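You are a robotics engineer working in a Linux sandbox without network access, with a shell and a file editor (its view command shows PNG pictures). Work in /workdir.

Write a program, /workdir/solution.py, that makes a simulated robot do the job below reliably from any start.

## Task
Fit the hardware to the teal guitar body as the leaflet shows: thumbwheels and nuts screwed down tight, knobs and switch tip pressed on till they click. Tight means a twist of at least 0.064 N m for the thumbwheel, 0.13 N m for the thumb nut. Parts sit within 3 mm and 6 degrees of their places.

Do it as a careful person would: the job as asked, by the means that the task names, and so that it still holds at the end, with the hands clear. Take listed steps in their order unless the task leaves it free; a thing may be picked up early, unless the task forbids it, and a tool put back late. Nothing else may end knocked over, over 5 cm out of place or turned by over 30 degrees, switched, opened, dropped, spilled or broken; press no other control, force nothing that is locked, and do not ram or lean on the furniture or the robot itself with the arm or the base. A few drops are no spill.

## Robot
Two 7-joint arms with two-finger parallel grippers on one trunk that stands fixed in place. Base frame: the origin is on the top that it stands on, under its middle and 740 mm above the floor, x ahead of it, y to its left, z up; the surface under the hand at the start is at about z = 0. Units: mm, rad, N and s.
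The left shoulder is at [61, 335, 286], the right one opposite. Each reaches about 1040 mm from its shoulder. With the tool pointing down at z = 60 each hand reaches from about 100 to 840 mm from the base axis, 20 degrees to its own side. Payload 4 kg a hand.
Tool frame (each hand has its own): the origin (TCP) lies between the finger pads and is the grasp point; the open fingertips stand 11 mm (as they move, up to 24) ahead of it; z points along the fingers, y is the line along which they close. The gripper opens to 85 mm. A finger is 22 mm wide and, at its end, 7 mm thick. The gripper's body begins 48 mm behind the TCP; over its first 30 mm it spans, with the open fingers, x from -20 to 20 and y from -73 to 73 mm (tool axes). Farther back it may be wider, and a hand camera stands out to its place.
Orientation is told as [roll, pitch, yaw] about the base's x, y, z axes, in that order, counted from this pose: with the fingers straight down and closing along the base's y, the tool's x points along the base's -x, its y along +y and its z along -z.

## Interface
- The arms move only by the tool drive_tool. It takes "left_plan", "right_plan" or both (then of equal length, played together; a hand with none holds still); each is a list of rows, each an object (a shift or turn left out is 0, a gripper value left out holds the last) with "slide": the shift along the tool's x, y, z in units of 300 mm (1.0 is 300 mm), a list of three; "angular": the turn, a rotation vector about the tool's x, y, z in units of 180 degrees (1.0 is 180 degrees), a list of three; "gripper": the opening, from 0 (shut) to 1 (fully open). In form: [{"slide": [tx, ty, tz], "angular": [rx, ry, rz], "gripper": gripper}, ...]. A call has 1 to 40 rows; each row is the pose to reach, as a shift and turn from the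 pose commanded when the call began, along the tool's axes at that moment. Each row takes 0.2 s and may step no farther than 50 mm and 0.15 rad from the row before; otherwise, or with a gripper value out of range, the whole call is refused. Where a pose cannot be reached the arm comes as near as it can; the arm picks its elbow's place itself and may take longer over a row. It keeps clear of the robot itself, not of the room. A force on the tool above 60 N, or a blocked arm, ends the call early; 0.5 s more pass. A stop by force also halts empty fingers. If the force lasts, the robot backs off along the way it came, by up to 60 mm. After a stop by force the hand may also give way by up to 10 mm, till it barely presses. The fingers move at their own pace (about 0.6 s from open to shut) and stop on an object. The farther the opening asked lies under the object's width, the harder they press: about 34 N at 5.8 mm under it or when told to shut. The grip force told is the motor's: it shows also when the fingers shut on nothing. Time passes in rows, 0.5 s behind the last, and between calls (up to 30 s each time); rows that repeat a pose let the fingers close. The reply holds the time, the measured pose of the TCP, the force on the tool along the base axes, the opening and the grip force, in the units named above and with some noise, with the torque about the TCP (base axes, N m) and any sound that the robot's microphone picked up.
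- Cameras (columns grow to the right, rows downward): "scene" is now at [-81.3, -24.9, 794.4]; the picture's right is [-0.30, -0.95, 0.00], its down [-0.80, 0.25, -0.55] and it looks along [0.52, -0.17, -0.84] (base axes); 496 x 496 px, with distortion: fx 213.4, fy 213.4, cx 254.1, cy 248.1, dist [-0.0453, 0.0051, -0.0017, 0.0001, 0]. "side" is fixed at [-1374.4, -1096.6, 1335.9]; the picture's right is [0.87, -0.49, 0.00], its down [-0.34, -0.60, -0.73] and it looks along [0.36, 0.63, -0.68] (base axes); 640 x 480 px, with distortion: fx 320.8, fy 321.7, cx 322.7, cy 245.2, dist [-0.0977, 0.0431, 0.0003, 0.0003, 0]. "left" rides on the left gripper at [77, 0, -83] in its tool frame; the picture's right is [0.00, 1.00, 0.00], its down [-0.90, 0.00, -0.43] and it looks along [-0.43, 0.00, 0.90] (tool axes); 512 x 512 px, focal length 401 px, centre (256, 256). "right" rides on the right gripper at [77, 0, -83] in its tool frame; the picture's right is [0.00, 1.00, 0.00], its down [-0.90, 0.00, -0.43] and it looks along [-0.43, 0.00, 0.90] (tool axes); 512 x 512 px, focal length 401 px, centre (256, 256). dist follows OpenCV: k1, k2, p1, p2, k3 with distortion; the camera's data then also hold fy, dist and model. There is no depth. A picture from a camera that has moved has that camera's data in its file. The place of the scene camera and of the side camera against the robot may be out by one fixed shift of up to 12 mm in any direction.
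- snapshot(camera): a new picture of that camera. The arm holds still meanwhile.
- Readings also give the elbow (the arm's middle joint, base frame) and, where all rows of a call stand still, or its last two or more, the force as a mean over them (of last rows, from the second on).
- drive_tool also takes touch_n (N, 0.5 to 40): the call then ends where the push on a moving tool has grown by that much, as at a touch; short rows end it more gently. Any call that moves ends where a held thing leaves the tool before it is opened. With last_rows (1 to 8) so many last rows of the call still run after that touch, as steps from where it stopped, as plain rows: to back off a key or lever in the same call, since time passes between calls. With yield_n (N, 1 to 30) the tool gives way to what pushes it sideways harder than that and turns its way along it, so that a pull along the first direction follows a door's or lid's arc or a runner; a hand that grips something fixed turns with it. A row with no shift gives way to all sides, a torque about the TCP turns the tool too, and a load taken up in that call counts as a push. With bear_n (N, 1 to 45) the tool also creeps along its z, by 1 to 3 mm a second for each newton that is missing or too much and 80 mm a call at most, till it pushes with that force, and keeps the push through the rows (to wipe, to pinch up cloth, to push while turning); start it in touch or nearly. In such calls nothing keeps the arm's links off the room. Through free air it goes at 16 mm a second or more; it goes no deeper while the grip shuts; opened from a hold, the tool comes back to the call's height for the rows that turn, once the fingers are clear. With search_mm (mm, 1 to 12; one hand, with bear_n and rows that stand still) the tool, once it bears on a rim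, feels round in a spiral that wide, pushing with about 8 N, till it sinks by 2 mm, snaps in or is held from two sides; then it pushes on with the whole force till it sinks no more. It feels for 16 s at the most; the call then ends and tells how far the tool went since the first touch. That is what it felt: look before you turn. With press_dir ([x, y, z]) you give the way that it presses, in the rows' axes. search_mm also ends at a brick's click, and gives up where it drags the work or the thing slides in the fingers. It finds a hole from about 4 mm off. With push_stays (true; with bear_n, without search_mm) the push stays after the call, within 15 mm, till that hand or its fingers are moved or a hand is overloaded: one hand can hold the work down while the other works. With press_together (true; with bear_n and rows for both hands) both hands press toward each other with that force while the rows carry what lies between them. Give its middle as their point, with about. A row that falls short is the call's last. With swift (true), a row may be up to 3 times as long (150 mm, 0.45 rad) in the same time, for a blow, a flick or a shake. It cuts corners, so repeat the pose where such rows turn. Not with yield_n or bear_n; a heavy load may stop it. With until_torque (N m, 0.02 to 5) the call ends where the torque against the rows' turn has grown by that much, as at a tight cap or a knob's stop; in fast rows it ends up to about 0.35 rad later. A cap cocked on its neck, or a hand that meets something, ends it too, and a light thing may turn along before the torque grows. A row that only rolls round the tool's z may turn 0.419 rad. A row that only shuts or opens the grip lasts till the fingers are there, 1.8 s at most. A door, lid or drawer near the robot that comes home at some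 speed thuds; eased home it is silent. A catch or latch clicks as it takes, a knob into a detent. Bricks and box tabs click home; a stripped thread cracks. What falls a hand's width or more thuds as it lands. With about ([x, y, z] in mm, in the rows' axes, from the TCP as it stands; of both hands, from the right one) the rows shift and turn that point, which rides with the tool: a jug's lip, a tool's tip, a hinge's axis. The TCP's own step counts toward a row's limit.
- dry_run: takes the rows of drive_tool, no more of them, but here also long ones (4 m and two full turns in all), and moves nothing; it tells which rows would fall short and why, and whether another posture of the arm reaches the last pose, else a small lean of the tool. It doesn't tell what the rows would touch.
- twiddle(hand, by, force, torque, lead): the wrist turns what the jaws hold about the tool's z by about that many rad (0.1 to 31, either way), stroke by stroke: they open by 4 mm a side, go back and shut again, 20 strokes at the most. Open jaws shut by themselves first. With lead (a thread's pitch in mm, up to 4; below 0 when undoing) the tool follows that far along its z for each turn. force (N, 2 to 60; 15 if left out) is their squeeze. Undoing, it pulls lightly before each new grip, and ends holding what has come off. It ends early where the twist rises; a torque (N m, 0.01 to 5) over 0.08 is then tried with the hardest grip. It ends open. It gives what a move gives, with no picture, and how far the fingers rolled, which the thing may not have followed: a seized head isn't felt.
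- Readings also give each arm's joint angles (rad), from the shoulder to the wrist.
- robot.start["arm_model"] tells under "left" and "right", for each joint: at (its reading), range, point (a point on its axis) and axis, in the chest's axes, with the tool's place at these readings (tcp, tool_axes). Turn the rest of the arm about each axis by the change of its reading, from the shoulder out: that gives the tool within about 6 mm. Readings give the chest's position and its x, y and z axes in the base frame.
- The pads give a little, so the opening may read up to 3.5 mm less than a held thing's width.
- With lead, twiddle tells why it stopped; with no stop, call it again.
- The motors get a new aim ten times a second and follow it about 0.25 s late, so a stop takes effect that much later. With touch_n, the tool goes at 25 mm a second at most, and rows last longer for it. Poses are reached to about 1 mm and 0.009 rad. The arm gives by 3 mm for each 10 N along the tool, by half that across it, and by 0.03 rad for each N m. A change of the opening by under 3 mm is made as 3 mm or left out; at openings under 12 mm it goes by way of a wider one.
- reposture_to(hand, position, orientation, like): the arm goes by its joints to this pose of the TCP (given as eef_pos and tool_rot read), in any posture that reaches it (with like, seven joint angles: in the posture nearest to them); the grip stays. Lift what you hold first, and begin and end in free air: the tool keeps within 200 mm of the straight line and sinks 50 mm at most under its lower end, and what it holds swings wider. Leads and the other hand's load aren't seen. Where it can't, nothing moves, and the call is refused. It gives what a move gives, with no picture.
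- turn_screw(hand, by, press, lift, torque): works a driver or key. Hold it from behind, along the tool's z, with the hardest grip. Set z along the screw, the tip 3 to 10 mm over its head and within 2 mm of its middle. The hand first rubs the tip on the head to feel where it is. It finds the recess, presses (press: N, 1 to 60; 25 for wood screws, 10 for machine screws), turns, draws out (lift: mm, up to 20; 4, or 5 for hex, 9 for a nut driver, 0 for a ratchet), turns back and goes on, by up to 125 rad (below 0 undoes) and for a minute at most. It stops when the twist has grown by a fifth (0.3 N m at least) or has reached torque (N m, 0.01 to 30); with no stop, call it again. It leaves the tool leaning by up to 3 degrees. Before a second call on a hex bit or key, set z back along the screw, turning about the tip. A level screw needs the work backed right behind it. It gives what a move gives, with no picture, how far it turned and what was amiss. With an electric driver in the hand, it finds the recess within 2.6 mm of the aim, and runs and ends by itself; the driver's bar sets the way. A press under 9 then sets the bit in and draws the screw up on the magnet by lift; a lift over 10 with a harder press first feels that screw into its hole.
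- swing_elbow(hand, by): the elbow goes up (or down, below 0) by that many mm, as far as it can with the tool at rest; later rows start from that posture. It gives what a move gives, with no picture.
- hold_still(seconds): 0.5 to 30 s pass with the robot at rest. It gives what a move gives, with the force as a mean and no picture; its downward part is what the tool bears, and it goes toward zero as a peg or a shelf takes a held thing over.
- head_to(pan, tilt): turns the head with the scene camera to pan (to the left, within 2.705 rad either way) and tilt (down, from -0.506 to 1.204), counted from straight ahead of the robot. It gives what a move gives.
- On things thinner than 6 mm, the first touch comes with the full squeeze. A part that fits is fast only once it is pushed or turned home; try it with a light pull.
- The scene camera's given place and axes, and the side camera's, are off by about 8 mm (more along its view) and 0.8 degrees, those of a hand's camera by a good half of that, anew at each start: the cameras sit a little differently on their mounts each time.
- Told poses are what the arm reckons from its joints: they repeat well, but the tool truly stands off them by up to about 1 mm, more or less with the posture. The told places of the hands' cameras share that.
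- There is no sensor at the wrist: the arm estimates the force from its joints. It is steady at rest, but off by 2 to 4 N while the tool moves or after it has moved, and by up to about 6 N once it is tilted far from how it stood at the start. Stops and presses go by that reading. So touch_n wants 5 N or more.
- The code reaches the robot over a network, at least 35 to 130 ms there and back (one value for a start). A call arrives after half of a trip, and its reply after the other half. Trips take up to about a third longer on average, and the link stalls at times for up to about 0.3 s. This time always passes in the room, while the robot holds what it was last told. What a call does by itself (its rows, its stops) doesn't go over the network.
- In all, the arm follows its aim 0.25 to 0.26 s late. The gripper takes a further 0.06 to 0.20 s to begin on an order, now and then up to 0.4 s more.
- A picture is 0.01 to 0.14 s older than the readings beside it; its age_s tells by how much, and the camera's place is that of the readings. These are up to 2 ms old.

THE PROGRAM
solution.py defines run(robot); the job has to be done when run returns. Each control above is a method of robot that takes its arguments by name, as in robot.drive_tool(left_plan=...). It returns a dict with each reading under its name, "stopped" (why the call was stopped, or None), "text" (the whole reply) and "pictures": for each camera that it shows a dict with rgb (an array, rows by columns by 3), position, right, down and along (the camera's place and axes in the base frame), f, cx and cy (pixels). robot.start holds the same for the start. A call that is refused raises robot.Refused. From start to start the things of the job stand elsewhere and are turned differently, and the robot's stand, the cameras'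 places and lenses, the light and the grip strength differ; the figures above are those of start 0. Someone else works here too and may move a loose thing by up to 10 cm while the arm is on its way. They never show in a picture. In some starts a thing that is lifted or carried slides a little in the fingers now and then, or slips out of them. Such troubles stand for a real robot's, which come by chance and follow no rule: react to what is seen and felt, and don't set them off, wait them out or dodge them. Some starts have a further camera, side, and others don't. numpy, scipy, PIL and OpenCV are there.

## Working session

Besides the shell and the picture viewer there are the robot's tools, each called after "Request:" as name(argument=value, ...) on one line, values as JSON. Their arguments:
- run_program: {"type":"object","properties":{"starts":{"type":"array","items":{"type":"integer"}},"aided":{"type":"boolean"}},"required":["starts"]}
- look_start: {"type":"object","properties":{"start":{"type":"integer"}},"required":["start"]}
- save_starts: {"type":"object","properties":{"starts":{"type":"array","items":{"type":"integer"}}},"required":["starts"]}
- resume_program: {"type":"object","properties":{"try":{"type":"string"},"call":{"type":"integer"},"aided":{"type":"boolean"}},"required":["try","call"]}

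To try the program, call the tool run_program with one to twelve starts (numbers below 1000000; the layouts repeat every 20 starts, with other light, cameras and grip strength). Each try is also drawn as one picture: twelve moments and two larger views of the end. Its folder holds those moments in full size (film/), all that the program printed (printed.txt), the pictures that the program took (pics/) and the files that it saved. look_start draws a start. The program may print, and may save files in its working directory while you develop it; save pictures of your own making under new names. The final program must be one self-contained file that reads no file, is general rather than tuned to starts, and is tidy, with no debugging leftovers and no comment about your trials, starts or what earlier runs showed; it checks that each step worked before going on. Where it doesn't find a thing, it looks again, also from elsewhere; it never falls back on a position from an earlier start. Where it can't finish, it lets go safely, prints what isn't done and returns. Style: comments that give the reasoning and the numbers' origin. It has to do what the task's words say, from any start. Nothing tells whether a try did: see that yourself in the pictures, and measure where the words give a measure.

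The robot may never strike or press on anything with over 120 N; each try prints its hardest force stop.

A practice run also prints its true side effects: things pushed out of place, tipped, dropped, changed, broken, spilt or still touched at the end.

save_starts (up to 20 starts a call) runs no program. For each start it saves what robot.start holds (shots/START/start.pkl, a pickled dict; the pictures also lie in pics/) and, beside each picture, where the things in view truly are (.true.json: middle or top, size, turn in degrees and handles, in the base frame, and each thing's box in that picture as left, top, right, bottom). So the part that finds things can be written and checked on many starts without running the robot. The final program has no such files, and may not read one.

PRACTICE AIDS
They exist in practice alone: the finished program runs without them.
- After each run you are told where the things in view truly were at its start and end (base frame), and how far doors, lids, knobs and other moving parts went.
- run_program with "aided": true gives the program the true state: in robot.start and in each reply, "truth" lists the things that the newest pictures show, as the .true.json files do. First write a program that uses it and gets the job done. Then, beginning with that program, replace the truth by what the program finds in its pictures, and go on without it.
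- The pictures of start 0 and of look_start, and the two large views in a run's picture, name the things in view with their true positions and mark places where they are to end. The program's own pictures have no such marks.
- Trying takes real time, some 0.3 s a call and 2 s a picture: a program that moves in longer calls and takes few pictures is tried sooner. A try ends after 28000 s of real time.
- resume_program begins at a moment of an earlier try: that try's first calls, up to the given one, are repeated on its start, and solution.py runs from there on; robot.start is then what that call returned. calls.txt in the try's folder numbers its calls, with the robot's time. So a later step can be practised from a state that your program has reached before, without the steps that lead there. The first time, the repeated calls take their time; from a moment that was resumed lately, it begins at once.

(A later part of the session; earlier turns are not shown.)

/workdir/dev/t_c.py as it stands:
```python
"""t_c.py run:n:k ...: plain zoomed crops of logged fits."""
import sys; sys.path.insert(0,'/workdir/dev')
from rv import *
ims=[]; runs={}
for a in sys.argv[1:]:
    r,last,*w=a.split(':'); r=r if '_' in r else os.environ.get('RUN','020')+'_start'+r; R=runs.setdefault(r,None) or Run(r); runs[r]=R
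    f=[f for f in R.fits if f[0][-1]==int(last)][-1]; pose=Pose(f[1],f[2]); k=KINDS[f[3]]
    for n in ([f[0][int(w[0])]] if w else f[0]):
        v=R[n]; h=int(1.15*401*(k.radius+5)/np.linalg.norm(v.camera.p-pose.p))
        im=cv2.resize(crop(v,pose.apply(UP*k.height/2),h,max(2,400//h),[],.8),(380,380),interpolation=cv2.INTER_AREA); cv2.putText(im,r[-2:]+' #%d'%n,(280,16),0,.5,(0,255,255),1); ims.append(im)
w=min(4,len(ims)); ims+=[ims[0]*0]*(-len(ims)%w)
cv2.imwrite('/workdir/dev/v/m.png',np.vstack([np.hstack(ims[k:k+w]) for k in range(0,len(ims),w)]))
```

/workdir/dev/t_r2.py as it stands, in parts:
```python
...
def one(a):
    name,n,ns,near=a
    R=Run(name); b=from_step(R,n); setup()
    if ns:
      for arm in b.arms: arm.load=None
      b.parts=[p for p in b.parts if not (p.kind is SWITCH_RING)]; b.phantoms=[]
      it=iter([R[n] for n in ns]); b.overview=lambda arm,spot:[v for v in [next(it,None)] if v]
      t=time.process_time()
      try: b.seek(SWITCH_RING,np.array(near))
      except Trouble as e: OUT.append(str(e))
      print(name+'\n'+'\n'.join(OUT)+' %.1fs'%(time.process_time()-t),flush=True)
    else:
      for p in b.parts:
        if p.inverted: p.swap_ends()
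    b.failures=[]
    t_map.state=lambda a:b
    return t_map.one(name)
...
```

```bash
cd /workdir; sed -i 's/b=from_step(R,n); setup()/b=from_step(R,n) if [s for s in stream(R.d+"\/steps.pkl") if s["n"]<=n] else from_survey(R); setup()/; s/tr=\[l for l in lines if .*/tr=[l for l in lines if "DROP switch ring" in l]/' dev/t_r5.py
python dev/t_r5.py 024_start201:36 024_start206:36 024_start210:36 024_start215:36 024_start203:119 024_start204:123 023_start84:106 023_start99:126
```

```text
024_start201
seek switch ring [(0.67, 480.0, -574.0, 17.0, 90), (0.4, 481.0, -573.0, 24.0, 90), (0.33, 449.0, -435.0, 18.0, 90)]
found switch ring [ 479.93 -573.52   16.64] 0.8 lies  0.67 1.4s
   296 #36 === DROP switch ring on its rim at [ 479.92 -575.47   16.64]
024_start206
seek switch ring [(0.63, 469.0, -598.0, 17.0, 90), (0.38, 469.0, -598.0, 19.0, 62), (0.35, 306.0, -539.0, 18.0, 90)]
found switch ring [ 469.06 -598.     16.64] 0.8 lies  0.63 2.2s
   306 #36 === DROP switch ring on its rim at [ 467.9  -601.36   16.64]
024_start210
seek switch ring [(0.68, 561.0, -516.0, 17.0, 90), (0.39, 501.0, -404.0, 18.0, 90), (0.28, 496.0, -305.0, 18.0, 90)]
found switch ring [ 560.95424963 -515.60536995   16.64237785] 0.73 lies  0.68 1.5s
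   333 #36 === DROP switch ring on its rim at [ 563.97 -519.29   16.64]
024_start215
seek switch ring [(0.5, 576.0, -309.0, 17.0, 90), (0.42, 576.0, -309.0, 15.0, 90), (0.38, 559.0, -448.0, 18.0, 90)]
seek switch ring [(0.55, 576.0, -309.0, 16.0, 90), (0.52, 576.0, -309.0, 16.0, 90), (0.43, 444.0, -378.0, 14.0, 0)]
seek switch ring [(0.54, 576.0, -309.0, 15.0, 90), (0.54, 576.0, -309.0, 15.0, 90), (0.44, 444.0, -379.0, 14.0, 0)]
seek switch ring [(0.54, 576.0, -309.0, 15.0, 90), (0.54, 576.0, -309.0, 15.0, 90), (0.44, 443.0, -379.0, 13.0, 0)] 16.0s
   282 #36 === DROP switch ring on its rim at [ 575.6  -307.69   16.64]
024_start203
seek switch ring [(0.71, 575.0, -417.0, 18.0, 90), (0.15, 577.0, -415.0, -2.0, 90), (0.0, 433.0, -140.0, 47.0, 0)]
found switch ring [ 574.51108998 -416.84592596   16.64237785] 2.36 lies  0.71 1.7s
  1248 #119 === DROP switch ring on its rim at [ 576.13 -415.93   16.64]
024_start204
seek switch ring [(0.65, 462.0, -579.0, 17.0, 90), (0.57, 462.0, -579.0, 14.0, 90), (0.19, 556.0, -256.0, 18.0, 90)]
found switch ring [ 462.00128209 -579.19326931   16.64237785] 0.76 lies  0.65 2.0s
  1288 #123 === DROP switch ring on its rim at [ 456.29 -575.46   16.64]
023_start84
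seek switch ring [(0.41, 350.0, -284.0, 18.0, 90), (0.39, 419.0, -384.0, 18.0, 90), (0.3, 419.0, -383.0, 26.0, 90)]
seek switch ring [(0.48, 419.0, -385.0, 17.0, 90), (0.48, 419.0, -385.0, 17.0, 90), (0.38, 420.0, -385.0, 18.0, 90)]
seek switch ring [(0.48, 419.0, -385.0, 17.0, 90), (0.48, 419.0, -385.0, 17.0, 90), (0.38, 420.0, -385.0, 18.0, 90)]
seek switch ring [(0.48, 419.0, -385.0, 17.0, 90), (0.48, 419.0, -385.0, 17.0, 90), (0.38, 419.0, -385.0, 18.0, 90)] 17.2s
  1105 #106 === DROP switch ring row 3 at [ 488.34 -490.77  103.88] now [ 438.9 -384.1  103.6]
023_start99
seek switch ring [(0.53, 327.0, -326.0, 18.0, 90), (0.44, 326.0, -329.0, 14.0, 37), (0.44, 325.0, -330.0, 13.0, 36)]
seek switch ring [(0.51, 327.0, -326.0, 18.0, 90), (0.5, 327.0, -326.0, 18.0, 90), (0.39, 413.0, -335.0, 15.0, 0)]
seek switch ring [(0.51, 327.0, -326.0, 18.0, 90), (0.51, 327.0, -326.0, 18.0, 90), (0.39, 413.0, -335.0, 16.0, 0)]
seek switch ring [(0.51, 327.0, -326.0, 18.0, 90), (0.51, 327.0, -326.0, 18.0, 90), (0.4, 413.0, -335.0, 16.0, 0)] 22.3s
  1279 #122 === DROP switch ring row 2 at [ 407.2  -331.4   100.68] now [ 384.1 -259.8  100.8]
  1325 #126 === DROP switch ring row 4 at [ 394.94 -295.49  100.45] now [ 360.3 -187.1  100.8]
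```

```bash
cd /workdir; grep -n "DROP\|not at\|Trying" runs/024_start212/log.txt runs/024_start212/printed.txt | cut -c1-220 | head -40; sed -n '/#7[2-9] /,$p' runs/024_start212/log.txt | grep -v -E "dry run|touch_n|by way of|swing_elbow|--- |held |body off| above | eased " | head -60 | cut -c1-200; python dev/t_c.py 024_start212:74 024_start212:82 024_start212:83 024_start212:90 024_start206:197 024_start206:208
```

```text
runs/024_start212/log.txt:32:   308 #35 === DROP bridge pickup row 13 at [ 291.84 -409.16  112.07] now [ 294.9 -360.2  112. ]
runs/024_start212/log.txt:59:   413 #45 === DROP neck pickup row 9 at [ 270.99 -491.71  138.42] now [ 268.6 -371.4  139.2]
runs/024_start212/log.txt:72:   462 #49 === DROP neck pickup row 1 at [ 271.6  -501.1   106.91] now [ 270.6 -490.7  138.2]
runs/024_start212/log.txt:98:   575 #59 === DROP pickup ring row 18 at [ 455.45 -342.5   310.  ] now [ 452.  -274.1  308.3]
runs/024_start212/log.txt:215:  1622 #182 === DROP pickguard row 12 at [361.95  -3.1  127.99] now [275.7 -63.3 126.9]
runs/024_start212/log.txt:266:  1962 #209 === DROP switch ring on its rim at [ 300.12 -665.19   18.64]
runs/024_start212/log.txt:294:  2223 #235 === DROP switch ring row 6 at [ 327.19 -535.76  106.15] now [ 334.6 -404.8  104.6]
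runs/024_start212/log.txt:308:  2275 #239 === DROP switch ring row 4 at [ 331.55 -488.94  105.77] now [ 335.7 -372.1  105.3]
runs/024_start212/printed.txt:1:Trying again: the right arm was stopped on its way: dropped.
runs/024_start212/printed.txt:2:Trying again: the right arm was stopped on its way: dropped.
runs/024_start212/printed.txt:3:Trying again: the right arm was stopped on its way: dropped.
runs/024_start212/printed.txt:4:Trying again: the right arm was stopped on its way: dropped.
runs/024_start212/printed.txt:5:The pickup ring is not at [ 440. -362.]; looking for it.
runs/024_start212/printed.txt:6:Trying again: no hand had room to take a pickup ring.
runs/024_start212/printed.txt:7:Trying again: no hand had room to take a pickup ring.
runs/024_start212/printed.txt:8:The pickup ring is not at [ 442. -362.]; looking for it.
runs/024_start212/printed.txt:9:Trying again: no hand had room to take a pickup ring.
runs/024_start212/printed.txt:10:The pickup ring is not at [ 439. -364.]; looking for it.
runs/024_start212/printed.txt:11:Trying again: no pickup ring is to be seen on the bench.
runs/024_start212/printed.txt:12:The pickup ring is not at [ 442. -361.]; looking for it.
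runs/024_start212/printed.txt:13:Trying again: no hand had room to take a pickup ring.
runs/024_start212/printed.txt:14:Trying again: no hand had room to take a pickup ring.
runs/024_start212/printed.txt:15:The pickup ring is not at [ 442. -363.]; looking for it.
runs/024_start212/printed.txt:16:Trying again: no hand had room to take a pickup ring.
runs/024_start212/printed.txt:17:The pickup ring is not at [ 439. -366.]; looking for it.
runs/024_start212/printed.txt:18:Trying again: no pickup ring is to be seen on the bench.
runs/024_start212/printed.txt:21:Trying again: the left arm was stopped on its way: dropped.
runs/024_start212/printed.txt:22:Trying again: no hand had room to take a pickguard.
runs/024_start212/printed.txt:23:The pickguard is not at [363.   9.]; looking for it.
runs/024_start212/printed.txt:24:The switch ring is not at [ 303. -667.]; looking for it.
runs/024_start212/printed.txt:25:Trying again: the right arm was stopped on its way: dropped.
runs/024_start212/printed.txt:26:Trying again: the right arm was stopped on its way: dropped.
   701 #74 loose pickup ring at [ 442.01 -362.71    5.18] off [ 1.97 -0.51 -0.82] -0.0 match 0.41 paint 1.0
   715 #76 seek pickup ring [(0.7, 440.0, -363.0, 5.0, 0), (0.52, 440.0, -362.0, 11.0, 6), (0.28, 461.0, -304.0, 25.0, 90)]
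   715 #76 found pickup ring [ 440.39 -362.94    6.  ] 0.24   0.7
   719 #76    truth {'name': 'pickup ring', 'centre': [300.0, -238.0, 50.0], 'yaw': 90.0, 'tilt': 0, 'foot_top_z': [46.0, 54.0]}
   719 #76    truth {'name': 'pickup ring', 'centre': [441.0, -363.0, 6.0], 'yaw': -166.0, 'tilt': 180, 'foot_top_z': [2.0, 10.0]}
   719 #76    truth {'name': 'switch ring', 'centre': [373.0, -694.0, 16.0], 'yaw': -113.0, 'tilt': 0, 'foot_top_z': [14.0, 17.0]}
   719 #76 TROUBLE no hand had room to take a pickup ring
   762 #83 loose pickup ring at [ 442.36 -362.41    5.1 ] off [ 1.97  0.52 -0.9 ] -0.0 match 0.41 paint 1.0
   762 #83 TROUBLE no hand had room to take a pickup ring
   815 #90 loose pickup ring at [ 442.34 -362.64    5.28] off [-0.03 -0.23  0.18] 0.0 match 0.34 paint 0.0
   825 #92 seek pickup ring [(0.61, 439.0, -364.0, 16.0, 0), (0.41, 436.0, -382.0, 48.0, 0), (0.3, 463.0, -302.0, 25.0, 90)]
   825 #92 found pickup ring [ 439.34 -364.35   16.39] 0.24   0.61
   829 #92    truth {'name': 'pickup ring', 'centre': [300.0, -238.0, 50.0], 'yaw': 90.0, 'tilt': 0, 'foot_top_z': [46.0, 54.0]}
   829 #92    truth {'name': 'pickup ring', 'centre': [441.0, -363.0, 6.0], 'yaw': -166.0, 'tilt': 180, 'foot_top_z': [2.0, 10.0]}
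   829 #92 TROUBLE no hand had room to take a pickup ring
   832 #92 move pickup ring right cost 5.76 w 10.2 lean -0.3 from [ 439.34 -364.35   16.39] to [ 264.   -569.38    2.  ]
   846 #94       wider [  9.03  -0.92 -12.38] [-0.96 -0.23 -1.18] [0.15 0.2 ] [0.27 0.34]
   846 #94 loose pickup ring at [ 441.24 -362.94    6.03] off [  1.91   1.36 -10.35] -0.01 match 0.31 paint 0.0
   860 #96 seek pickup ring [(0.0, 676.0, -339.0, 5.0, 0), (0.0, 300.0, -334.0, 49.0, 0)]
   885 #100 seek pickup ring [(0.67, 440.0, -362.0, 7.0, 7), (0.19, 150.0, -478.0, 25.0, 90), (0.16, 490.0, -511.0, 5.0, 0)]
   917 #104 seek pickup ring [(0.28, 37.0, -59.0, 5.0, 0), (0.26, 490.0, 11.0, 2.0, 0), (0.26, 138.0, -461.0, 25.0, 90)]
   948 #108 seek pickup ring [(0.27, 37.0, -58.0, 5.0, 0), (0.27, 490.0, 9.0, 1.0, 0), (0.26, 119.0, -611.0, 25.0, 90)]
   988 #112 seek pickup ring [(0.32, 120.0, -581.0, 25.0, 90), (0.28, 490.0, 8.0, 1.0, 0), (0.28, 92.0, 118.0, 5.0, 0)]
  1016 #116 seek pickup ring [(0.32, 120.0, -581.0, 24.0, 90), (0.32, 490.0, 8.0, 0.0, 0), (0.29, 490.0, 14.0, 2.0, 0)]
  1027 #116    truth {'name': 'pickup ring', 'centre': [300.0, -238.0, 50.0], 'yaw': 90.0, 'tilt': 0, 'foot_top_z': [46.0, 54.0]}
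  1027 #116    truth {'name': 'pickup ring', 'centre': [441.0, -363.0, 6.0], 'yaw': -166.0, 'tilt': 180, 'foot_top_z': [2.0, 10.0]}
  1027 #116    truth {'name': 'switch ring', 'centre': [373.0, -694.0, 16.0], 'yaw': -113.0, 'tilt': 0, 'foot_top_z': [14.0, 17.0]}
  1027 #116 TROUBLE no pickup ring is to be seen on the bench
  1050 #120 seek pickup ring [(0.31, 81.0, 123.0, 5.0, 0), (0.3, 489.0, 16.0, 5.0, 0), (0.27, 488.0, 7.0, 6.0, 0)]
  1094 #124 seek pickup ring [(0.25, 489.0, 16.0, 5.0, 0), (0.25, 492.0, 12.0, 3.0, 0), (0.24, 112.0, -197.0, 4.0, 0)]
  1125 #128 seek pickup ring [(0.74, 442.0, -361.0, 3.0, 0), (0.54, 442.0, -363.0, 5.0, 0), (0.45, 294.0, -223.0, 69.0, 90)]
  1125 #128 found pickup ring [ 441.5 -361.2    6. ] 0.23   0.74
  1134 #128    truth {'name': 'pickup ring', 'centre': [300.0, -238.0, 50.0], 'yaw': 90.0, 'tilt': 0, 'foot_top_z': [46.0, 54.0]}
  1134 #128    truth {'name': 'pickup ring', 'centre': [441.0, -363.0, 6.0], 'yaw': -166.0, 'tilt': 180, 'foot_top_z': [2.0, 10.0]}
  1134 #128    truth {'name': 'switch ring', 'centre': [373.0, -694.0, 16.0], 'yaw': -113.0, 'tilt': 0, 'foot_top_z': [14.0, 17.0]}
  1184 #135 loose pickup ring at [ 442.26 -362.73    5.36] off [ 0.75 -1.52 -0.64] 0.01 match 0.41 paint 1.0
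  1196 #137 seek pickup ring [(0.87, 441.0, -362.0, 5.0, 0), (0.73, 441.0, -362.0, 5.0, 6), (0.34, 463.0, -299.0, 25.0, 90)]
  1196 #137 found pickup ring [ 441.14 -361.63    6.  ] 0.24   0.87
  1200 #137    truth {'name': 'pickup ring', 'centre': [300.0, -238.0, 50.0], 'yaw': 90.0, 'tilt': 0, 'foot_top_z': [46.0, 54.0]}
  1200 #137    truth {'name': 'pickup ring', 'centre': [441.0, -363.0, 6.0], 'yaw': -166.0, 'tilt': 180, 'foot_top_z': [2.0, 10.0]}
  1200 #137 TROUBLE no hand had room to take a pickup ring
  1243 #144 loose pickup ring at [ 442.24 -362.67    5.33] off [ 1.1  -1.03 -0.67] 0.0 match 0.42 paint 1.0
  1243 #144 TROUBLE no hand had room to take a pickup ring
  1295 #151 loose pickup ring at [ 442.67 -362.18    4.88] off [ 0.44  0.46 -0.45] -0.01 match 0.35 paint 0.0
  1306 #153 seek pickup ring [(0.62, 439.0, -366.0, 23.0, 10), (0.41, 436.0, -382.0, 48.0, 0), (0.26, 488.0, -43.0, 5.0, 0)]
  1306 #153 found pickup ring [ 438.78 -366.24   22.71] 0.2   0.62
  1309 #153    truth {'name': 'pickup ring', 'centre': [300.0, -238.0, 50.0], 'yaw': 90.0, 'tilt': 0, 'foot_top_z': [46.0, 54.0]}
  1309 #153    truth {'name': 'pickup ring', 'centre': [441.0, -363.0, 6.0], 'yaw': -166.0, 'tilt': 180, 'foot_top_z': [2.0, 10.0]}
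  1309 #153 TROUBLE no hand had room to take a pickup ring
  1312 #153 move pickup ring right cost 4.78 w 10.2 lean -0.33 from [ 438.78 -366.24   22.71] to [ 264.   -569.38    2.  ]
  1327 #155       wider [ 6.24  2.17 -8.79] [ 1.95 -1.21 -0.87] [0.23 0.23] [0.36 0.35]
  1327 #155       wider [ 3.67 -1.72  6.84] [-3.11 21.9  -0.32] [0.36 0.35] [0.46 0.46]
  1327 #155 loose pickup ring at [ 443.29 -362.83   17.72] off [ 3.16  3.35 -4.61] -0.08 match 0.46 paint 1.0
  1340 #157 seek pickup ring [(0.0, 300.0, -333.0, 49.0, 0)]
  1363 #161 seek pickup ring [(0.2, 473.0, -428.0, 25.0, 90), (0.15, 150.0, -479.0, 25.0, 90), (0.14, 150.0, -461.0, 25.0, 90)]
  1391 #165 seek pickup ring [(0.34, 294.0, -222.0, 70.0, 90), (0.31, 297.0, -226.0, 25.0, 122), (0.28, 486.0, 12.0, 3.0, 0)]
  1423 #169 seek pickup ring [(0.36, 295.0, -221.0, 71.0, 90), (0.25, 486.0, 12.0, 3.0, 0), (0.24, 406.0, -763.0, 5.0, 0)]
  1458 #173 seek pickup ring [(0.28, 107.0, -602.0, 5.0, 0), (0.27, 107.0, -587.0, 2.0, 0), (0.26, 107.0, -556.0, 2.0, 0)]
  1484 #177 seek pickup ring [(0.28, 107.0, -603.0, 5.0, 0), (0.27, 107.0, -588.0, 1.0, 0), (0.27, 107.0, -625.0, 3.0, 0)]
  1492 #177    truth {'name': 'pickup ring', 'centre': [300.0, -238.0, 50.0], 'yaw': 90.0, 'tilt': 0, 'foot_top_z': [46.0, 54.0]}Traceback (most recent call last):
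  File "/workdir/dev/t_c.py", line 7, in <module>
    f=[f for f in R.fits if f[0][-1]==int(last)][-1]; pose=Pose(f[1],f[2]); k=KINDS[f[3]]
      ~~~~~~~~~~~~~~~~~~~~~~~~~~~~~~~~~~~~~~~~~~^^^^
IndexError: list index out of range
```

```bash
cd /workdir; cat dev/t_c.py; cat dev/t_g.py; cat dev/t_map.py
```

```text
"""t_c.py run:n:k ...: plain zoomed crops of logged fits."""
import sys; sys.path.insert(0,'/workdir/dev')
from rv import *
ims=[]; runs={}
for a in sys.argv[1:]:
    r,last,*w=a.split(':'); r=r if '_' in r else os.environ.get('RUN','020')+'_start'+r; R=runs.setdefault(r,None) or Run(r); runs[r]=R
    f=[f for f in R.fits if f[0][-1]==int(last)][-1]; pose=Pose(f[1],f[2]); k=KINDS[f[3]]
    for n in ([f[0][int(w[0])]] if w else f[0]):
        v=R[n]; h=int(1.15*401*(k.radius+5)/np.linalg.norm(v.camera.p-pose.p))
        im=cv2.resize(crop(v,pose.apply(UP*k.height/2),h,max(2,400//h),[],.8),(380,380),interpolation=cv2.INTER_AREA); cv2.putText(im,r[-2:]+' #%d'%n,(280,16),0,.5,(0,255,255),1); ims.append(im)
w=min(4,len(ims)); ims+=[ims[0]*0]*(-len(ims)%w)
cv2.imwrite('/workdir/dev/v/m.png',np.vstack([np.hstack(ims[k:k+w]) for k in range(0,len(ims),w)]))
"""t_g.py run:n[:k] ...: the logged fit that ends at picture n, drawn on its k-th (default both) picture; wider crop."""
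import sys; sys.path.insert(0,'/workdir/dev')
from rv import *
ims=[]; runs={}
for a in sys.argv[1:]:
    r,last,*w=a.split(':'); r=r if '_' in r else os.environ.get('RUN','020')+'_start'+r; R=runs.setdefault(r,None) or Run(r); runs[r]=R
    f=[f for f in R.fits if f[0][-1]==int(last)][-1]; pose=Pose(f[1],f[2]); k=KINDS[f[3]]
    for n in ([f[0][int(w[0])]] if w else f[0]):
        v=R[n]; h=int(np.clip(1.5*401*(k.radius+14)/np.linalg.norm(v.camera.p-pose.p),60,230))
        im=cv2.resize(crop(v,pose.apply(UP*k.height/2),h,max(2,200//h),[k.edges.moved(pose)],.7),(380,380),interpolation=cv2.INTER_AREA); cv2.putText(im,r[-2:],(340,16),0,.5,(0,255,255),1); ims.append(im)
w=min(4,len(ims)); ims+=[ims[0]*0]*(-len(ims)%w)
cv2.imwrite('/workdir/dev/v/m.png',np.vstack([np.hstack(ims[k:k+w]) for k in range(0,len(ims),w)]))
import sys; sys.path.insert(0,'/workdir/dev')
from t_case import *
def draw(b,p,extra=(),label=''):
    S=1.6; H=120; im=np.full((int(2*H*S),)*2+(3,),255,np.uint8); c=p.middle[:2]
    px=lambda xy:np.round(np.stack([(H-(xy[...,1]-c[1]))*S,(H-(xy[...,0]-c[0]))*S],-1)).astype(np.int32)
    cv2.fillPoly(im,[px(b.room.mat)],(215,215,215))
    g=b.room.grid.xy[b.room.heights>0]
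    for q,h in zip(px(g),b.room.heights[b.room.heights>0]): cv2.circle(im,tuple(q.tolist()),3,(255,200,int(min(h,255))),-1)
    cv2.line(im,*[tuple(px(np.array([b.room.wall,y])).tolist()) for y in (-900,900)],(0,0,0),2)
    for t in b.things(p)+ROBOT_FEET: cv2.polylines(im,[px(t.polygon)],True,(30,90,160),1)
    cs=p.pose.apply(p.kind.corners); cv2.polylines(im,[px(hull(cs))],True,(0,0,255),2)
    if p.kind is GUARD:
        for q in cs[:6]: cv2.putText(im,'%.0f'%q[2],tuple(px(q[:2]).tolist()),0,.4,(0,0,0),1)
    for poly,col in extra: cv2.polylines(im,[px(poly)],True,col,1)
    for k,l in enumerate(label.split('\n')): cv2.putText(im,l,(3,14+15*k),0,.45,(0,0,0),1)
    im[-1]=0; im[:,-1]=0
    return im
def tips(pose,w):
    return [pose.apply([(x,s*y,tip_reach(w)) for x,y in ((-11,w/2),(11,w/2),(11,w/2+8),(-11,w/2+8))])[:,:2] for s in (-1,1)]
def one(a):
    b=state(a); p=first(p for p in b.parts if p.kind is b.kind and p.seat is None and b.displaced(p)); b.ground(p); ex=[]; label=a+' '+p.kind.name
    t=time.process_time(); m=b.next_move(p,b.seat)
    if m:
        ex+=[(q,(255,0,0)) for q in tips(m.pick,m.width)]; label+='\nmove %s %.1f slope %.2f lean %.2f -> z%.0f R%.1f'%(m.arm.name,m.cost,m.pick.R[2,1],m.pick.R[2,0],m.target.p[2],m.target.R[2,2])
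    label+=' %.0fs'%(time.process_time()-t); t=time.process_time(); s=b.best_shove(p)
    if s:
        ex+=[(q,(0,150,0)) for q in tips(s.pick,0)+tips(s.target,0)]+[(hull(p.pose.apply(p.kind.corners)+s.target.p-s.pick.p-8*unit(s.target.p-s.pick.p)),(200,0,200))]; label+='\nshove %s %.1f lean %.2f %.0fs'%(s.arm.name,s.cost,s.pick.R[2,0],time.process_time()-t)
    return draw(b,p,ex,label)
def save(ims):
    w=min(4,len(ims)); ims+=[ims[0]*0]*(-len(ims)%w)
    cv2.imwrite('/workdir/dev/v/m.png',np.vstack([np.hstack(ims[k:k+w]) for k in range(0,len(ims),w)]))
if __name__=='__main__':
    from multiprocessing import Pool
    save(Pool(2,maxtasksperchild=1).map(one,sys.argv[1:],1))
```

```bash
cd /workdir; RUN=024 python dev/t_g.py 212:74 212:83 212:90 212:94 206:197 206:208; cp dev/v/m.png dev/v/m1.png; RUN=024 python dev/t_map.py 212:76 206:199; cp dev/v/m.png dev/v/m2.png; sed -n '/#19[0-9] /,$p' runs/024_start206/log.txt | grep -v -E "dry run|touch_n|by way of|swing_elbow|--- |held |body off| above | eased " | head -30 | cut -c1-200
```

```text
  1550 #190 loose switch tip at [ 498.76 -243.49    8.4 ] off [-0.26 -0.2   0.35] 0.1 match 0.75 paint 1.0
  1550 #190       hole 16 [39. 39. 41. 39. 38. 41. 45. 45. 46. 47. 45. 46. 48. 52. 55. 52. 51.]
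  1605 #197 loose switch tip at [ 499.39 -245.29    7.73] off [ 1.42 -1.39 -0.32] 0.12 match 0.27 paint 1.0
  1628 #199 seek switch tip [(0.81, 499.0, -243.0, 7.0, 90), (0.72, 499.0, -243.0, 12.0, 90), (0.58, 498.0, -240.0, 9.0, 0)]
  1628 #199 found switch tip [ 498.89 -243.21    8.05] 1.98 lies  0.81
  1632 #199    truth {'name': 'switch tip', 'centre': [498.0, -245.0, 8.0], 'yaw': 26.0, 'tilt': 87, 'foot_top_z': [0.0, 17.0]}
  1632 #199 TROUBLE no hand had room to take a switch tip
  1650 #201 loose switch tip at [ 498.93 -243.4     8.07] off [ 0.22 -0.1   0.02] -2.98 match 0.76 paint 1.0
  1650 #201       hole 16 [35. 34. 37. 37. 36. 37. 39. 41. 40. 36. 33. 33. 37. 40. 42. 43. 44.]
  1706 #208 loose switch tip at [ 500.45 -245.41    6.77] off [ 2.15 -1.69 -1.28] 0.1 match 0.25 paint 1.0
  1729 #210 seek switch tip [(0.0, 434.0, -240.0, 64.0, 0), (-0.1, 434.0, -238.0, 44.0, 0)]
  1750 #214 seek switch tip [(0.2, 538.0, -499.0, 7.0, 90), (0.1, 541.0, -500.0, 9.0, 90), (0.0, 434.0, -239.0, 63.0, 0)]
  1781 #218 seek switch tip [(0.2, 538.0, -499.0, 7.0, 90), (0.18, 182.0, 254.0, 7.0, 90), (0.08, 541.0, -500.0, 8.0, 90)]
  1806 #222 seek switch tip [(0.21, 538.0, -499.0, 7.0, 90), (0.09, 541.0, -500.0, 8.0, 90), (0.07, 183.0, 254.0, 8.0, 90)]
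  1840 #226 seek switch tip [(0.16, 537.0, -499.0, 7.0, 90), (0.02, 183.0, 254.0, 9.0, 90), (0.0, 434.0, -239.0, 62.0, 0)]
  1869 #230 seek switch tip [(0.13, 537.0, -498.0, 8.0, 90), (0.01, 184.0, 254.0, 9.0, 90), (0.0, 434.0, -239.0, 61.0, 0)]
  1876 #230 TROUBLE no switch tip is to be seen on the bench
  1900 #234 seek switch tip [(0.74, 499.0, -242.0, 9.0, 0), (0.71, 499.0, -243.0, 7.0, 90), (0.71, 499.0, -242.0, 10.0, 72)]
  1900 #234 found switch tip [ 498.51 -241.62   10.  ] -0.0   0.74
  1904 #234 move switch tip left cost 3.77 w 12.1 lean -0.15 from [ 498.51 -241.62   10.  ] to [ 168.   -120.55    0.  ]
  1935 #236       wider [ 2.73 -0.08  8.22] [ 1.2  32.32  0.33] [0.15 0.18] [0.29 0.3 ]
  1935 #236 loose switch tip at [ 504.42 -247.56   16.8 ] off [ 1.63 -5.8   8.04] 0.01 match 0.29 paint 0.0
  1959 #238 seek switch tip [(0.8, 499.0, -243.0, 7.0, 90), (0.72, 500.0, -243.0, 15.0, 90), (0.51, 498.0, -241.0, 9.0, 0)]
  1959 #238 found switch tip [ 499.28 -243.05    8.05] 2.01 lies  0.8
  1962 #238    truth {'name': 'switch tip', 'centre': [498.0, -245.0, 8.0], 'yaw': 26.0, 'tilt': 87, 'foot_top_z': [0.0, 17.0]}
  1978 #240 loose switch tip at [ 498.64 -243.29    8.69] off [-0.7  -0.28  0.64] -2.52 match 0.74 paint 1.0
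  1978 #240       hole 16 [30. 29. 32. 30. 33. 37. 39. 39. 38. 34. 30. 31. 34. 37. 38. 41. 39.]
  2031 #247 loose switch tip at [ 500.67 -245.63    6.08] off [ 2.08 -2.32 -1.97] 0.01 match 0.3 paint 1.0
  2054 #249 seek switch tip [(0.0, 434.0, -241.0, 64.0, 0), (-0.1, 434.0, -239.0, 45.0, 0)]
  2074 #253 seek switch tip [(0.0, 433.0, -240.0, 64.0, 0), (-0.1, 434.0, -239.0, 46.0, 0)]
```

View /workdir/dev/v/m1.png

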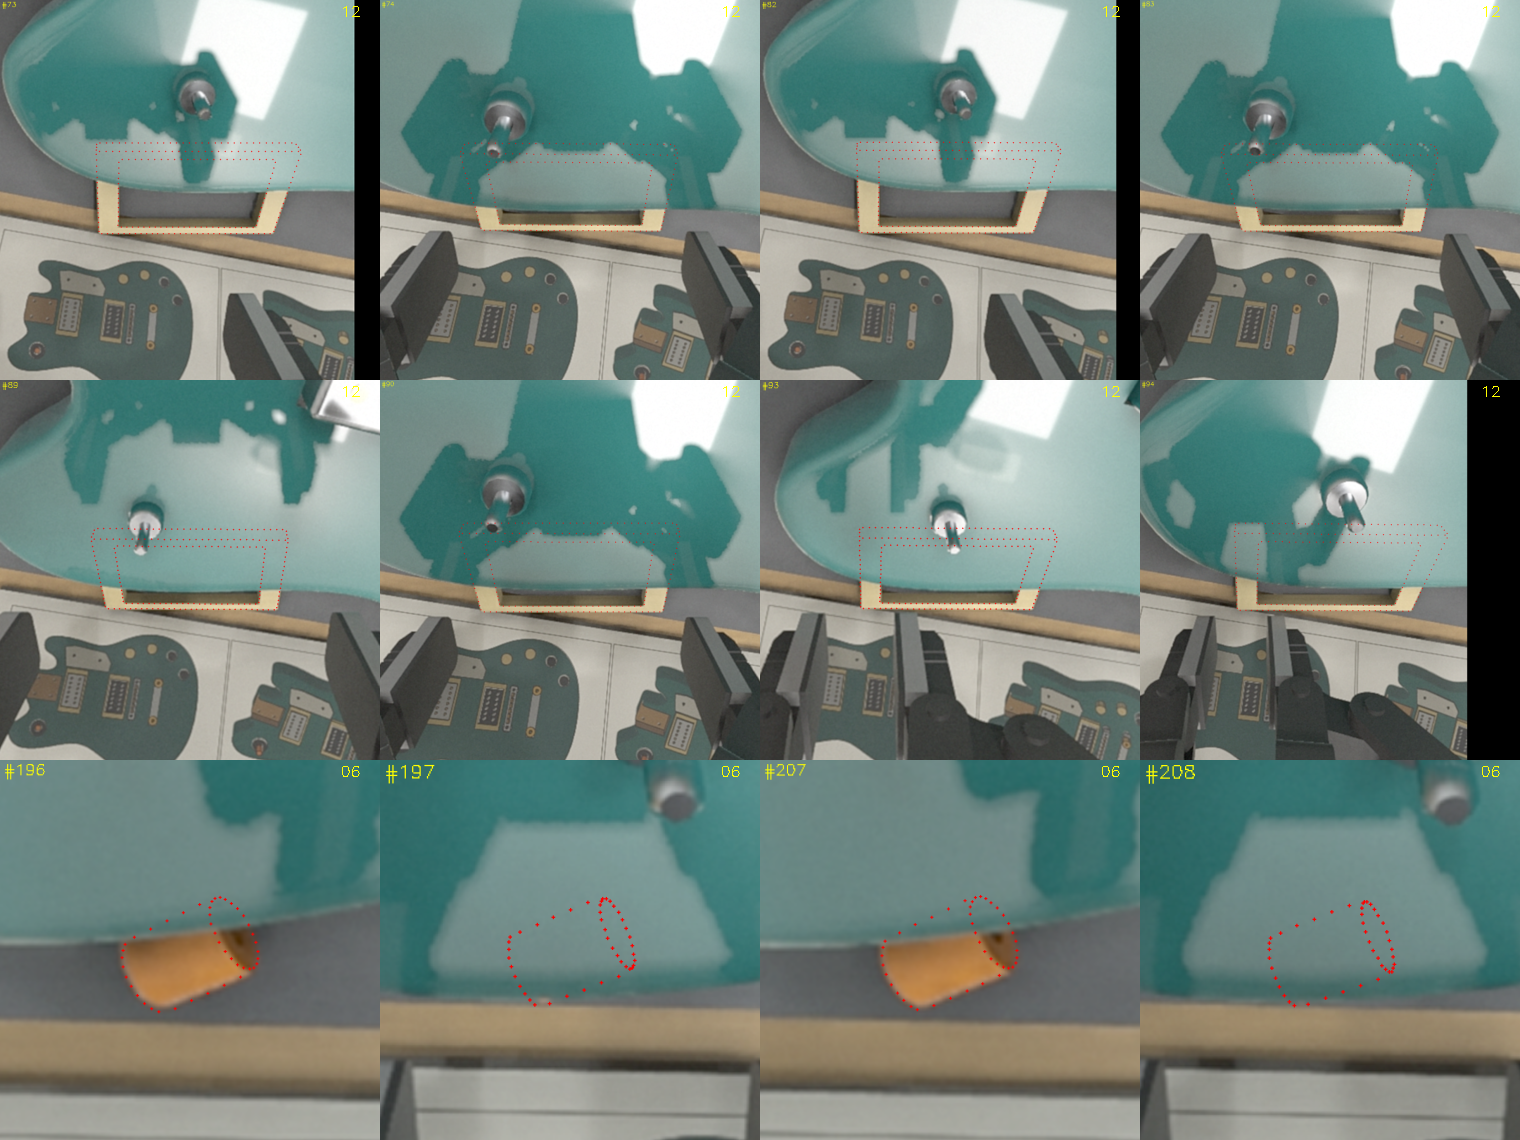

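View /workdir/dev/v/m2.png

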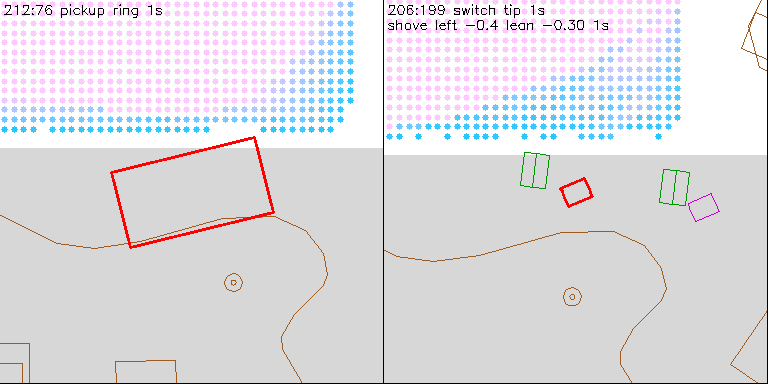

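```bash
cd /workdir; cat src/d_room.py src/e_edges.py; cat dev/t_s.py; cat dev/t_case.py | head -30
```

```text
# ---------------------------------------------------------------- obstacles

AMPLE = 12.0    # a gap beyond which more room is no gain


class Rod:
    def __init__(self, start, end, radius):
        self.start, self.span, self.radius = np.array(start, float), np.subtract(end, start), radius

    def gaps(self, centres, radii):
        offset = centres - self.start
        share = np.clip(offset @ self.span / (self.span @ self.span), 0, 1)
        return np.linalg.norm(offset - share[..., None] * self.span, axis=-1) - self.radius - radii


class Prism:
    """A polygon, widened by a margin, that stands on the table and reaches up to top."""

    def __init__(self, polygon, top, margin=0.0):
        self.polygon, self.top, self.margin = np.asarray(polygon, float)[:, :2], top, margin
        self.middle = self.polygon.mean(0)
        self.radius = np.linalg.norm(self.polygon - self.middle, axis=1).max()

    def gaps(self, centres, radii):
        above = np.maximum(centres[..., 2] - self.top, 0)
        level = np.sqrt((centres[..., 0] - self.middle[0]) ** 2 + (centres[..., 1] - self.middle[1]) ** 2) - self.radius
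        # Only near balls are worth the exact distance.
        near = np.maximum(level, above) < radii + 30
        if near.any():
            offset = centres[near][:, None, :2] - self.polygon
            edges = np.roll(self.polygon, -1, 0) - self.polygon
            share = np.clip((offset * edges).sum(-1) / (edges * edges).sum(-1), 0, 1)
            crossed = (offset[..., 1] < 0) != (offset[..., 1] < edges[:, 1])
            crossed &= (offset[..., 0] * edges[:, 1] < offset[..., 1] * edges[:, 0]) == (edges[:, 1] > 0)
            outside = crossed.sum(1) % 2 == 0
            level[near] = np.linalg.norm(offset - share[..., None] * edges, axis=-1).min(1) * outside
        gaps = np.sqrt(np.maximum(level - self.margin, 0) ** 2 + above ** 2) - radii
        # Heights are known well, so whatever passes over the top is as good as clear.
        return np.where(above > radii, np.maximum(gaps, AMPLE), gaps)


def hull(points):
    return cv2.convexHull(np.asarray(points, np.float32)[:, :2].copy())[:, 0].astype(float)


def circle(diameter, x=0.0, y=0.0, corners=24):
    """The polygon whose sides touch the circle."""
    angles, radius = np.arange(corners) * 2 * math.pi / corners, diameter / 2 / math.cos(math.pi / corners)
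    return np.stack([x + radius * np.cos(angles), y + radius * np.sin(angles)], 1)


def box(length, width, x=0.0, y=0.0):
    return np.array([(-1, -1), (1, -1), (1, 1), (-1, 1)]) * [length / 2, width / 2] + [x, y]


# The robot's fixed parts, measured in its own pictures: the mast's foot, bracket, pole and head,
# and each arm's column with the socket box behind it.
ROBOT_FEET = [Prism(circle(104), 50), Prism(box(150, 66, -18), 118)]
ROBOT_FEET += [Prism(polygon, top) for x, y, _ in SHOULDERS.values()
               for polygon, top in ((circle(96, x, y), 335), (box(50, 70, x - 40, y), 130))]
COLUMNS = [Rod(shoulder * [1, 1, 0], shoulder, 48) for shoulder in SHOULDERS.values()]
MAST = [Rod((0, 0, 100), (-170, 0, 700), 25), Rod((-170, 0, 700), (-90, 0, 800), 80)]


# ---------------------------------------------------------------- fitting shapes to edges

class Edges:
    """Points on a thing's edges, each with the edge's direction and the normals of its two faces.

    A smooth edge, as between the facets of a cylinder, shows only where it is the silhouette."""

    def __init__(self, points, tangents, faces, smooth):
        self.points, self.tangents, self.faces, self.smooth = points, tangents, faces, smooth

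    def __add__(self, other):
        return Edges(*map(np.concatenate, zip(vars(self).values(), vars(other).values())))

    def __getitem__(self, chosen):
        return Edges(*(values[chosen] for values in vars(self).values()))

    def moved(self, pose):
        return Edges(pose.apply(self.points), self.tangents @ pose.R.T, self.faces @ pose.R.T, self.smooth)

    def seen_from(self, eye):
        facing = (unit(eye - self.points)[:, None] * self.faces).sum(-1)
        return np.where(self.smooth, facing.prod(1) < 0, facing.max(1) > 0.2)


def join(edges):
    return functools.reduce(Edges.__add__, edges)


def edge(start, end, faces, smooth=False):
    count = math.ceil(np.linalg.norm(end - start) / 3)
    points = start + np.outer((np.arange(count) + 0.5) / count, end - start)
    return Edges(points, np.tile(unit(end - start), (count, 1)), np.tile(faces, (count, 1, 1)), np.full(count, smooth))


def lifted(polygon, z):
    return np.column_stack([polygon, np.full(len(polygon), float(z))])


def rim(polygon, z, face=UP, walled=False):
    """The edge round a counter-clockwise polygon on a level face; walled if the face ends there."""
    corners = lifted(polygon, z)
    return join(edge(a, b, [face, np.cross(unit(b - a), UP) if walled else face])
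                for a, b in zip(corners, np.roll(corners, -1, 0)))


def solid(polygon, low, high, rounding=0.0):
    """The edges of an upright prism. A rounded top edge shows halfway round its bend, 0.3 radii in and down."""
    corners = lifted(polygon, low)
    walls = np.cross(unit(np.roll(corners, -1, 0) - corners), UP)
    uprights = [edge(corner, corner + (high - low - rounding) * UP, faces, len(polygon) > 8)
                for corner, faces in zip(corners, zip(walls, np.roll(walls, 1, 0)))]
    top = polygon * (1 - 0.6 * rounding / np.ptp(polygon, axis=0))
    return join([rim(top, high - 0.3 * rounding, UP, True), rim(polygon, low, -UP, True), *uprights])


def contrast(steps):
    return np.linalg.norm(steps, axis=-1)


def trace(view, edges, reach, strength=contrast):
    """Look across each edge, up to reach pixels, for the strongest step in colour.

    Returns which points are in view, the pixels found, the direction searched and the strengths."""
    pixels = view.project(edges.points)
    along = unit(view.project(edges.points + 0.1 * edges.tangents) - pixels)
    across = along[:, ::-1] * [-1, 1]
    shown = view.shows(pixels) & edges.seen_from(view.camera.p)
    pixels, along, across = pixels[shown], along[shown], across[shown]
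    offsets = np.arange(-reach - 1, reach + 1.1, 0.25)
    lines = pixels[:, None] + offsets[:, None] * across[:, None]
    profile = view.colours(np.array([lines + k * along[:, None] for k in (-1, 0, 1)])).mean(0)
    steps, offsets = strength(profile[:, 8:] - profile[:, :-8]), offsets[4:-4]
    # Of two edges the nearer is preferred, and a slope at the window's end is no edge.
    peaks = (steps[:, 1:-1] >= steps[:, :-2]) & (steps[:, 1:-1] > steps[:, 2:])
    merit = peaks * steps[:, 1:-1] / (1 + 2 * (offsets[1:-1] / reach) ** 2)
    row, k = np.arange(len(steps)), merit.argmax(1) + 1
    before, best, after = steps[row, k - 1], steps[row, k], steps[row, k + 1]
    fine = np.clip(0.125 * (before - after) / np.minimum(before - 2 * best + after, -1e-6), -0.2, 0.2)
    return shown, pixels + (offsets[k] + fine)[:, None] * across, across, np.maximum(best, 0) * peaks.any(1)


def fit_edges(scene, spread, reaches, strength=contrast):
    """Find the values x for which scene(x), a list of (view, edges), lies on the pictures' edges.

    spread is how far each value may be expected from 0. Returns x and, for each view, the number
    of points in view and how many of them lie on an edge."""
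    spread = np.maximum(spread, 1e-6)
    x = np.zeros(len(spread))
    for reach in reaches:
        traced = [trace(view, edges, reach, strength) for view, edges in scene(x)]

        def misses(values):
            return np.concatenate([((view.project(edges.points[shown]) - pixels) * across).sum(1)
                                   for (view, edges), (shown, pixels, across, _) in zip(scene(values), traced)])

        miss = misses(x)
        slopes = np.stack([misses(x + step) - miss for step in np.diag(spread) * 1e-3], 1) * 1e3
        clear = clearness(np.concatenate([t[3] for t in traced]))
        # Cauchy weights; the fit is linear enough to keep one set of slopes while they settle.
        step = np.zeros(len(x))
        for scale in (reach, reach / 2, reach / 4, reach / 4, reach / 4):
            weighted = slopes.T * clear / (scale ** 2 + (miss + slopes @ step) ** 2)
            step = -np.linalg.solve(weighted @ slopes + np.eye(len(x)), weighted @ miss + x / spread)
        x = x + step * spread
    on_edge = clear * np.exp(-(miss + slopes @ step) ** 2 / 2)
    counts = [len(t[3]) for t in traced]
    return x, np.array(counts), np.array([part.sum() for part in np.split(on_edge, np.cumsum(counts)[:-1])])


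def clearness(strength):
    """0 to 1. The pictures' grain makes steps of up to about 8 of 255 levels."""
    return strength ** 4 / (strength ** 4 + 12.0 ** 4)


def nudged(pose, x, axes=np.eye(3)):
    """The pose shifted by x[:3] and turned about its origin by x[3:6], both along these axes."""
    return Pose(pose.p + axes @ x[:3], turn(axes @ x[3:6]) @ pose.R)


def alignment(view, points, tangents):
    """How well the picture's edges run along these tangents, summed over the last axis; each counts up to 1."""
    pixels = view.project(points)
    shown = view.shows(pixels)
    if not shown.any():
        return shown.sum(-1)
    dx, dy = np.moveaxis(unit(view.project(points + 0.1 * tangents) - pixels), -1, 0)
    cosine, sine = np.moveaxis(sample(view.directions(), pixels), -1, 0)
    return ((cosine * (dx * dx - dy * dy) + sine * 2 * dx * dy) * shown).sum(-1)


def agreement(view, edges, shifts, most=1000):
    """For each shift, the alignment of the edges that face the camera, estimated from at most so many points."""
    edges = edges[edges.seen_from(view.camera.p)]
    every = 1 + len(edges.points) // most
    return every * alignment(view, edges.points[::every] + shifts[:, None], edges.tangents[::every])


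def roam(views, edges, pose, spread):
    """A random search over all six freedoms that narrows down on its best tries. Returns the best pose."""
    random, edges = np.random.default_rng(0), edges[::1 + len(edges.points) // 70]
    tries = random.normal(0, spread, (3000, 6))
    for _ in range(9):
        axes = np.swapaxes(Rotation.from_rotvec(tries[:, 3:]).as_matrix() @ pose.R, 1, 2)
        points = edges.points @ axes + pose.p + tries[:, None, :3]
        best = tries[np.argsort(-sum(alignment(view, points, edges.tangents @ axes) for view in views))[:40]]
        # New tries scatter round the best ones half as widely as these do round their mean.
        scatter = random.multivariate_normal(np.zeros(6), np.cov(best.T) / 4, 600)
        tries = np.vstack([best, random.choice(best, 600) + scatter])
    return nudged(pose, best[0])


def locate(views, edges, pose, spread, axes=np.eye(3), x=(0,), y=(0,), z=(0,), roll=(0,), pitch=(0,), yaw=(0,)):
    """Fit a rigid shape to the pictures, starting from the best of all these nudges to its pose.

    Returns the pose and, for each view, a match from 0 to 1: the share of the edges that lie where
    the pose puts them and run its way. What is out of view counts against it beyond half of the shape."""
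    shifts, turns = np.array(list(itertools.product(x, y, z)), float), list(itertools.product(roll, pitch, yaw))
    start = pose
    if len(shifts) * len(turns) > 1:
        turned = [edges.moved(nudged(pose, np.r_[0.0, 0, 0, angles], axes)) for angles in turns]
        scores = np.array([sum(agreement(view, shape, shifts @ axes.T, 150) for view in views) for shape in turned])
        i, j = np.unravel_index(scores.argmax(), scores.shape)
        start = nudged(pose, np.r_[shifts[j], turns[i]], axes)

    def scene(values):
        moved = edges.moved(nudged(start, values, axes))
        return [(view, moved) for view in views]

    values, shown, found = fit_edges(scene, spread, (4, 3, 2, 2))
    along = np.array([max(0, agreement(view, shape, np.zeros((1, 3)))[0]) for view, shape in scene(values)])
    facing = np.array([shape.seen_from(view.camera.p).sum() for view, shape in scene(values)])
    return nudged(start, values, axes), np.sqrt(found * along) / np.maximum(shown, facing / 2 + 1)


def span(reach, step=1.0):
    """Even steps through 0 that reach about so far to each side."""
    count = round(reach / step)
    return np.arange(-count, count + 1) * step
import sys; sys.path.insert(0,'/workdir/dev')
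from t_case import *
for a in sys.argv[1:]:
    b=state(a); p=first(p for p in b.parts if p.kind is b.kind and p.seat is None and b.displaced(p)); b.ground(p)
    hand,obs=hand_balls(0),b.obstacles(p); print(a)
    for cost,way in b.ways_out(p):
        s='  %.1f %s'%(cost,way[:2].round())
        for arm in b.arms:
            ch=pushers(p,way); r=b.ranked(arm,ch,hand,obs+[p.prism()],0,(0,15,40)); r0=b.ranked(arm,ch,hand,obs,0,(0,15,40))
            s+=' | %d %d %d'%(len(ch),len(r0),len(r))
            if r:
                s+=' best path gap %.1f'%max(b.clearance(arm,straight(st,st.shifted(way+10*unit(way)),5),hand,obs).min() for _,st in r)
        print(s)
"""t_case.py start:n ...: the state at the step after picture n; what would be done."""
import sys; sys.path.insert(0,'/workdir/dev')
from rv import *
import ds
def state(a):
    r,n=a.split(':'); r=r if '_' in r else os.environ.get('RUN','020')+'_start'+r
    R=Run(r); b=from_step(R,int(n)); b.failures=[]; return b
def show(a):
    b=state(a); out=''
    for p in b.parts:
        if p.kind is b.kind and p.seat is None and b.displaced(p):
            b.ground(p)
            t=time.process_time(); out+='%s %s %s leans %s tilt %.0f %s low %.1f floor %.0f\n'%(a,p.kind.name,p.middle.round(),p.leans,np.degrees(arccos(abs(p.up[2]))),'stands' if p.stands else 'lies' if p.lies else 'inverted',p.pose.apply(p.kind.corners)[:,2].min(),b.room.floor(p.middle))
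            m=b.next_move(p,b.seat)
            out+='    %s %.0fs\n'%(m and (m.arm.name,round(m.cost,2),m.width,p.frame.local(m.pick.p).round(1),(p.frame.R.T@m.pick.R[:,2]).round(2),m.target.p.round(),round(m.target.R[2,2],1)),time.process_time()-t)
    return out or a+' no displaced part\n'
if __name__=='__main__':
    from multiprocessing import Pool
    for r in Pool(2,maxtasksperchild=1).imap(show,sys.argv[1:]): print(r,end='',flush=True)
```

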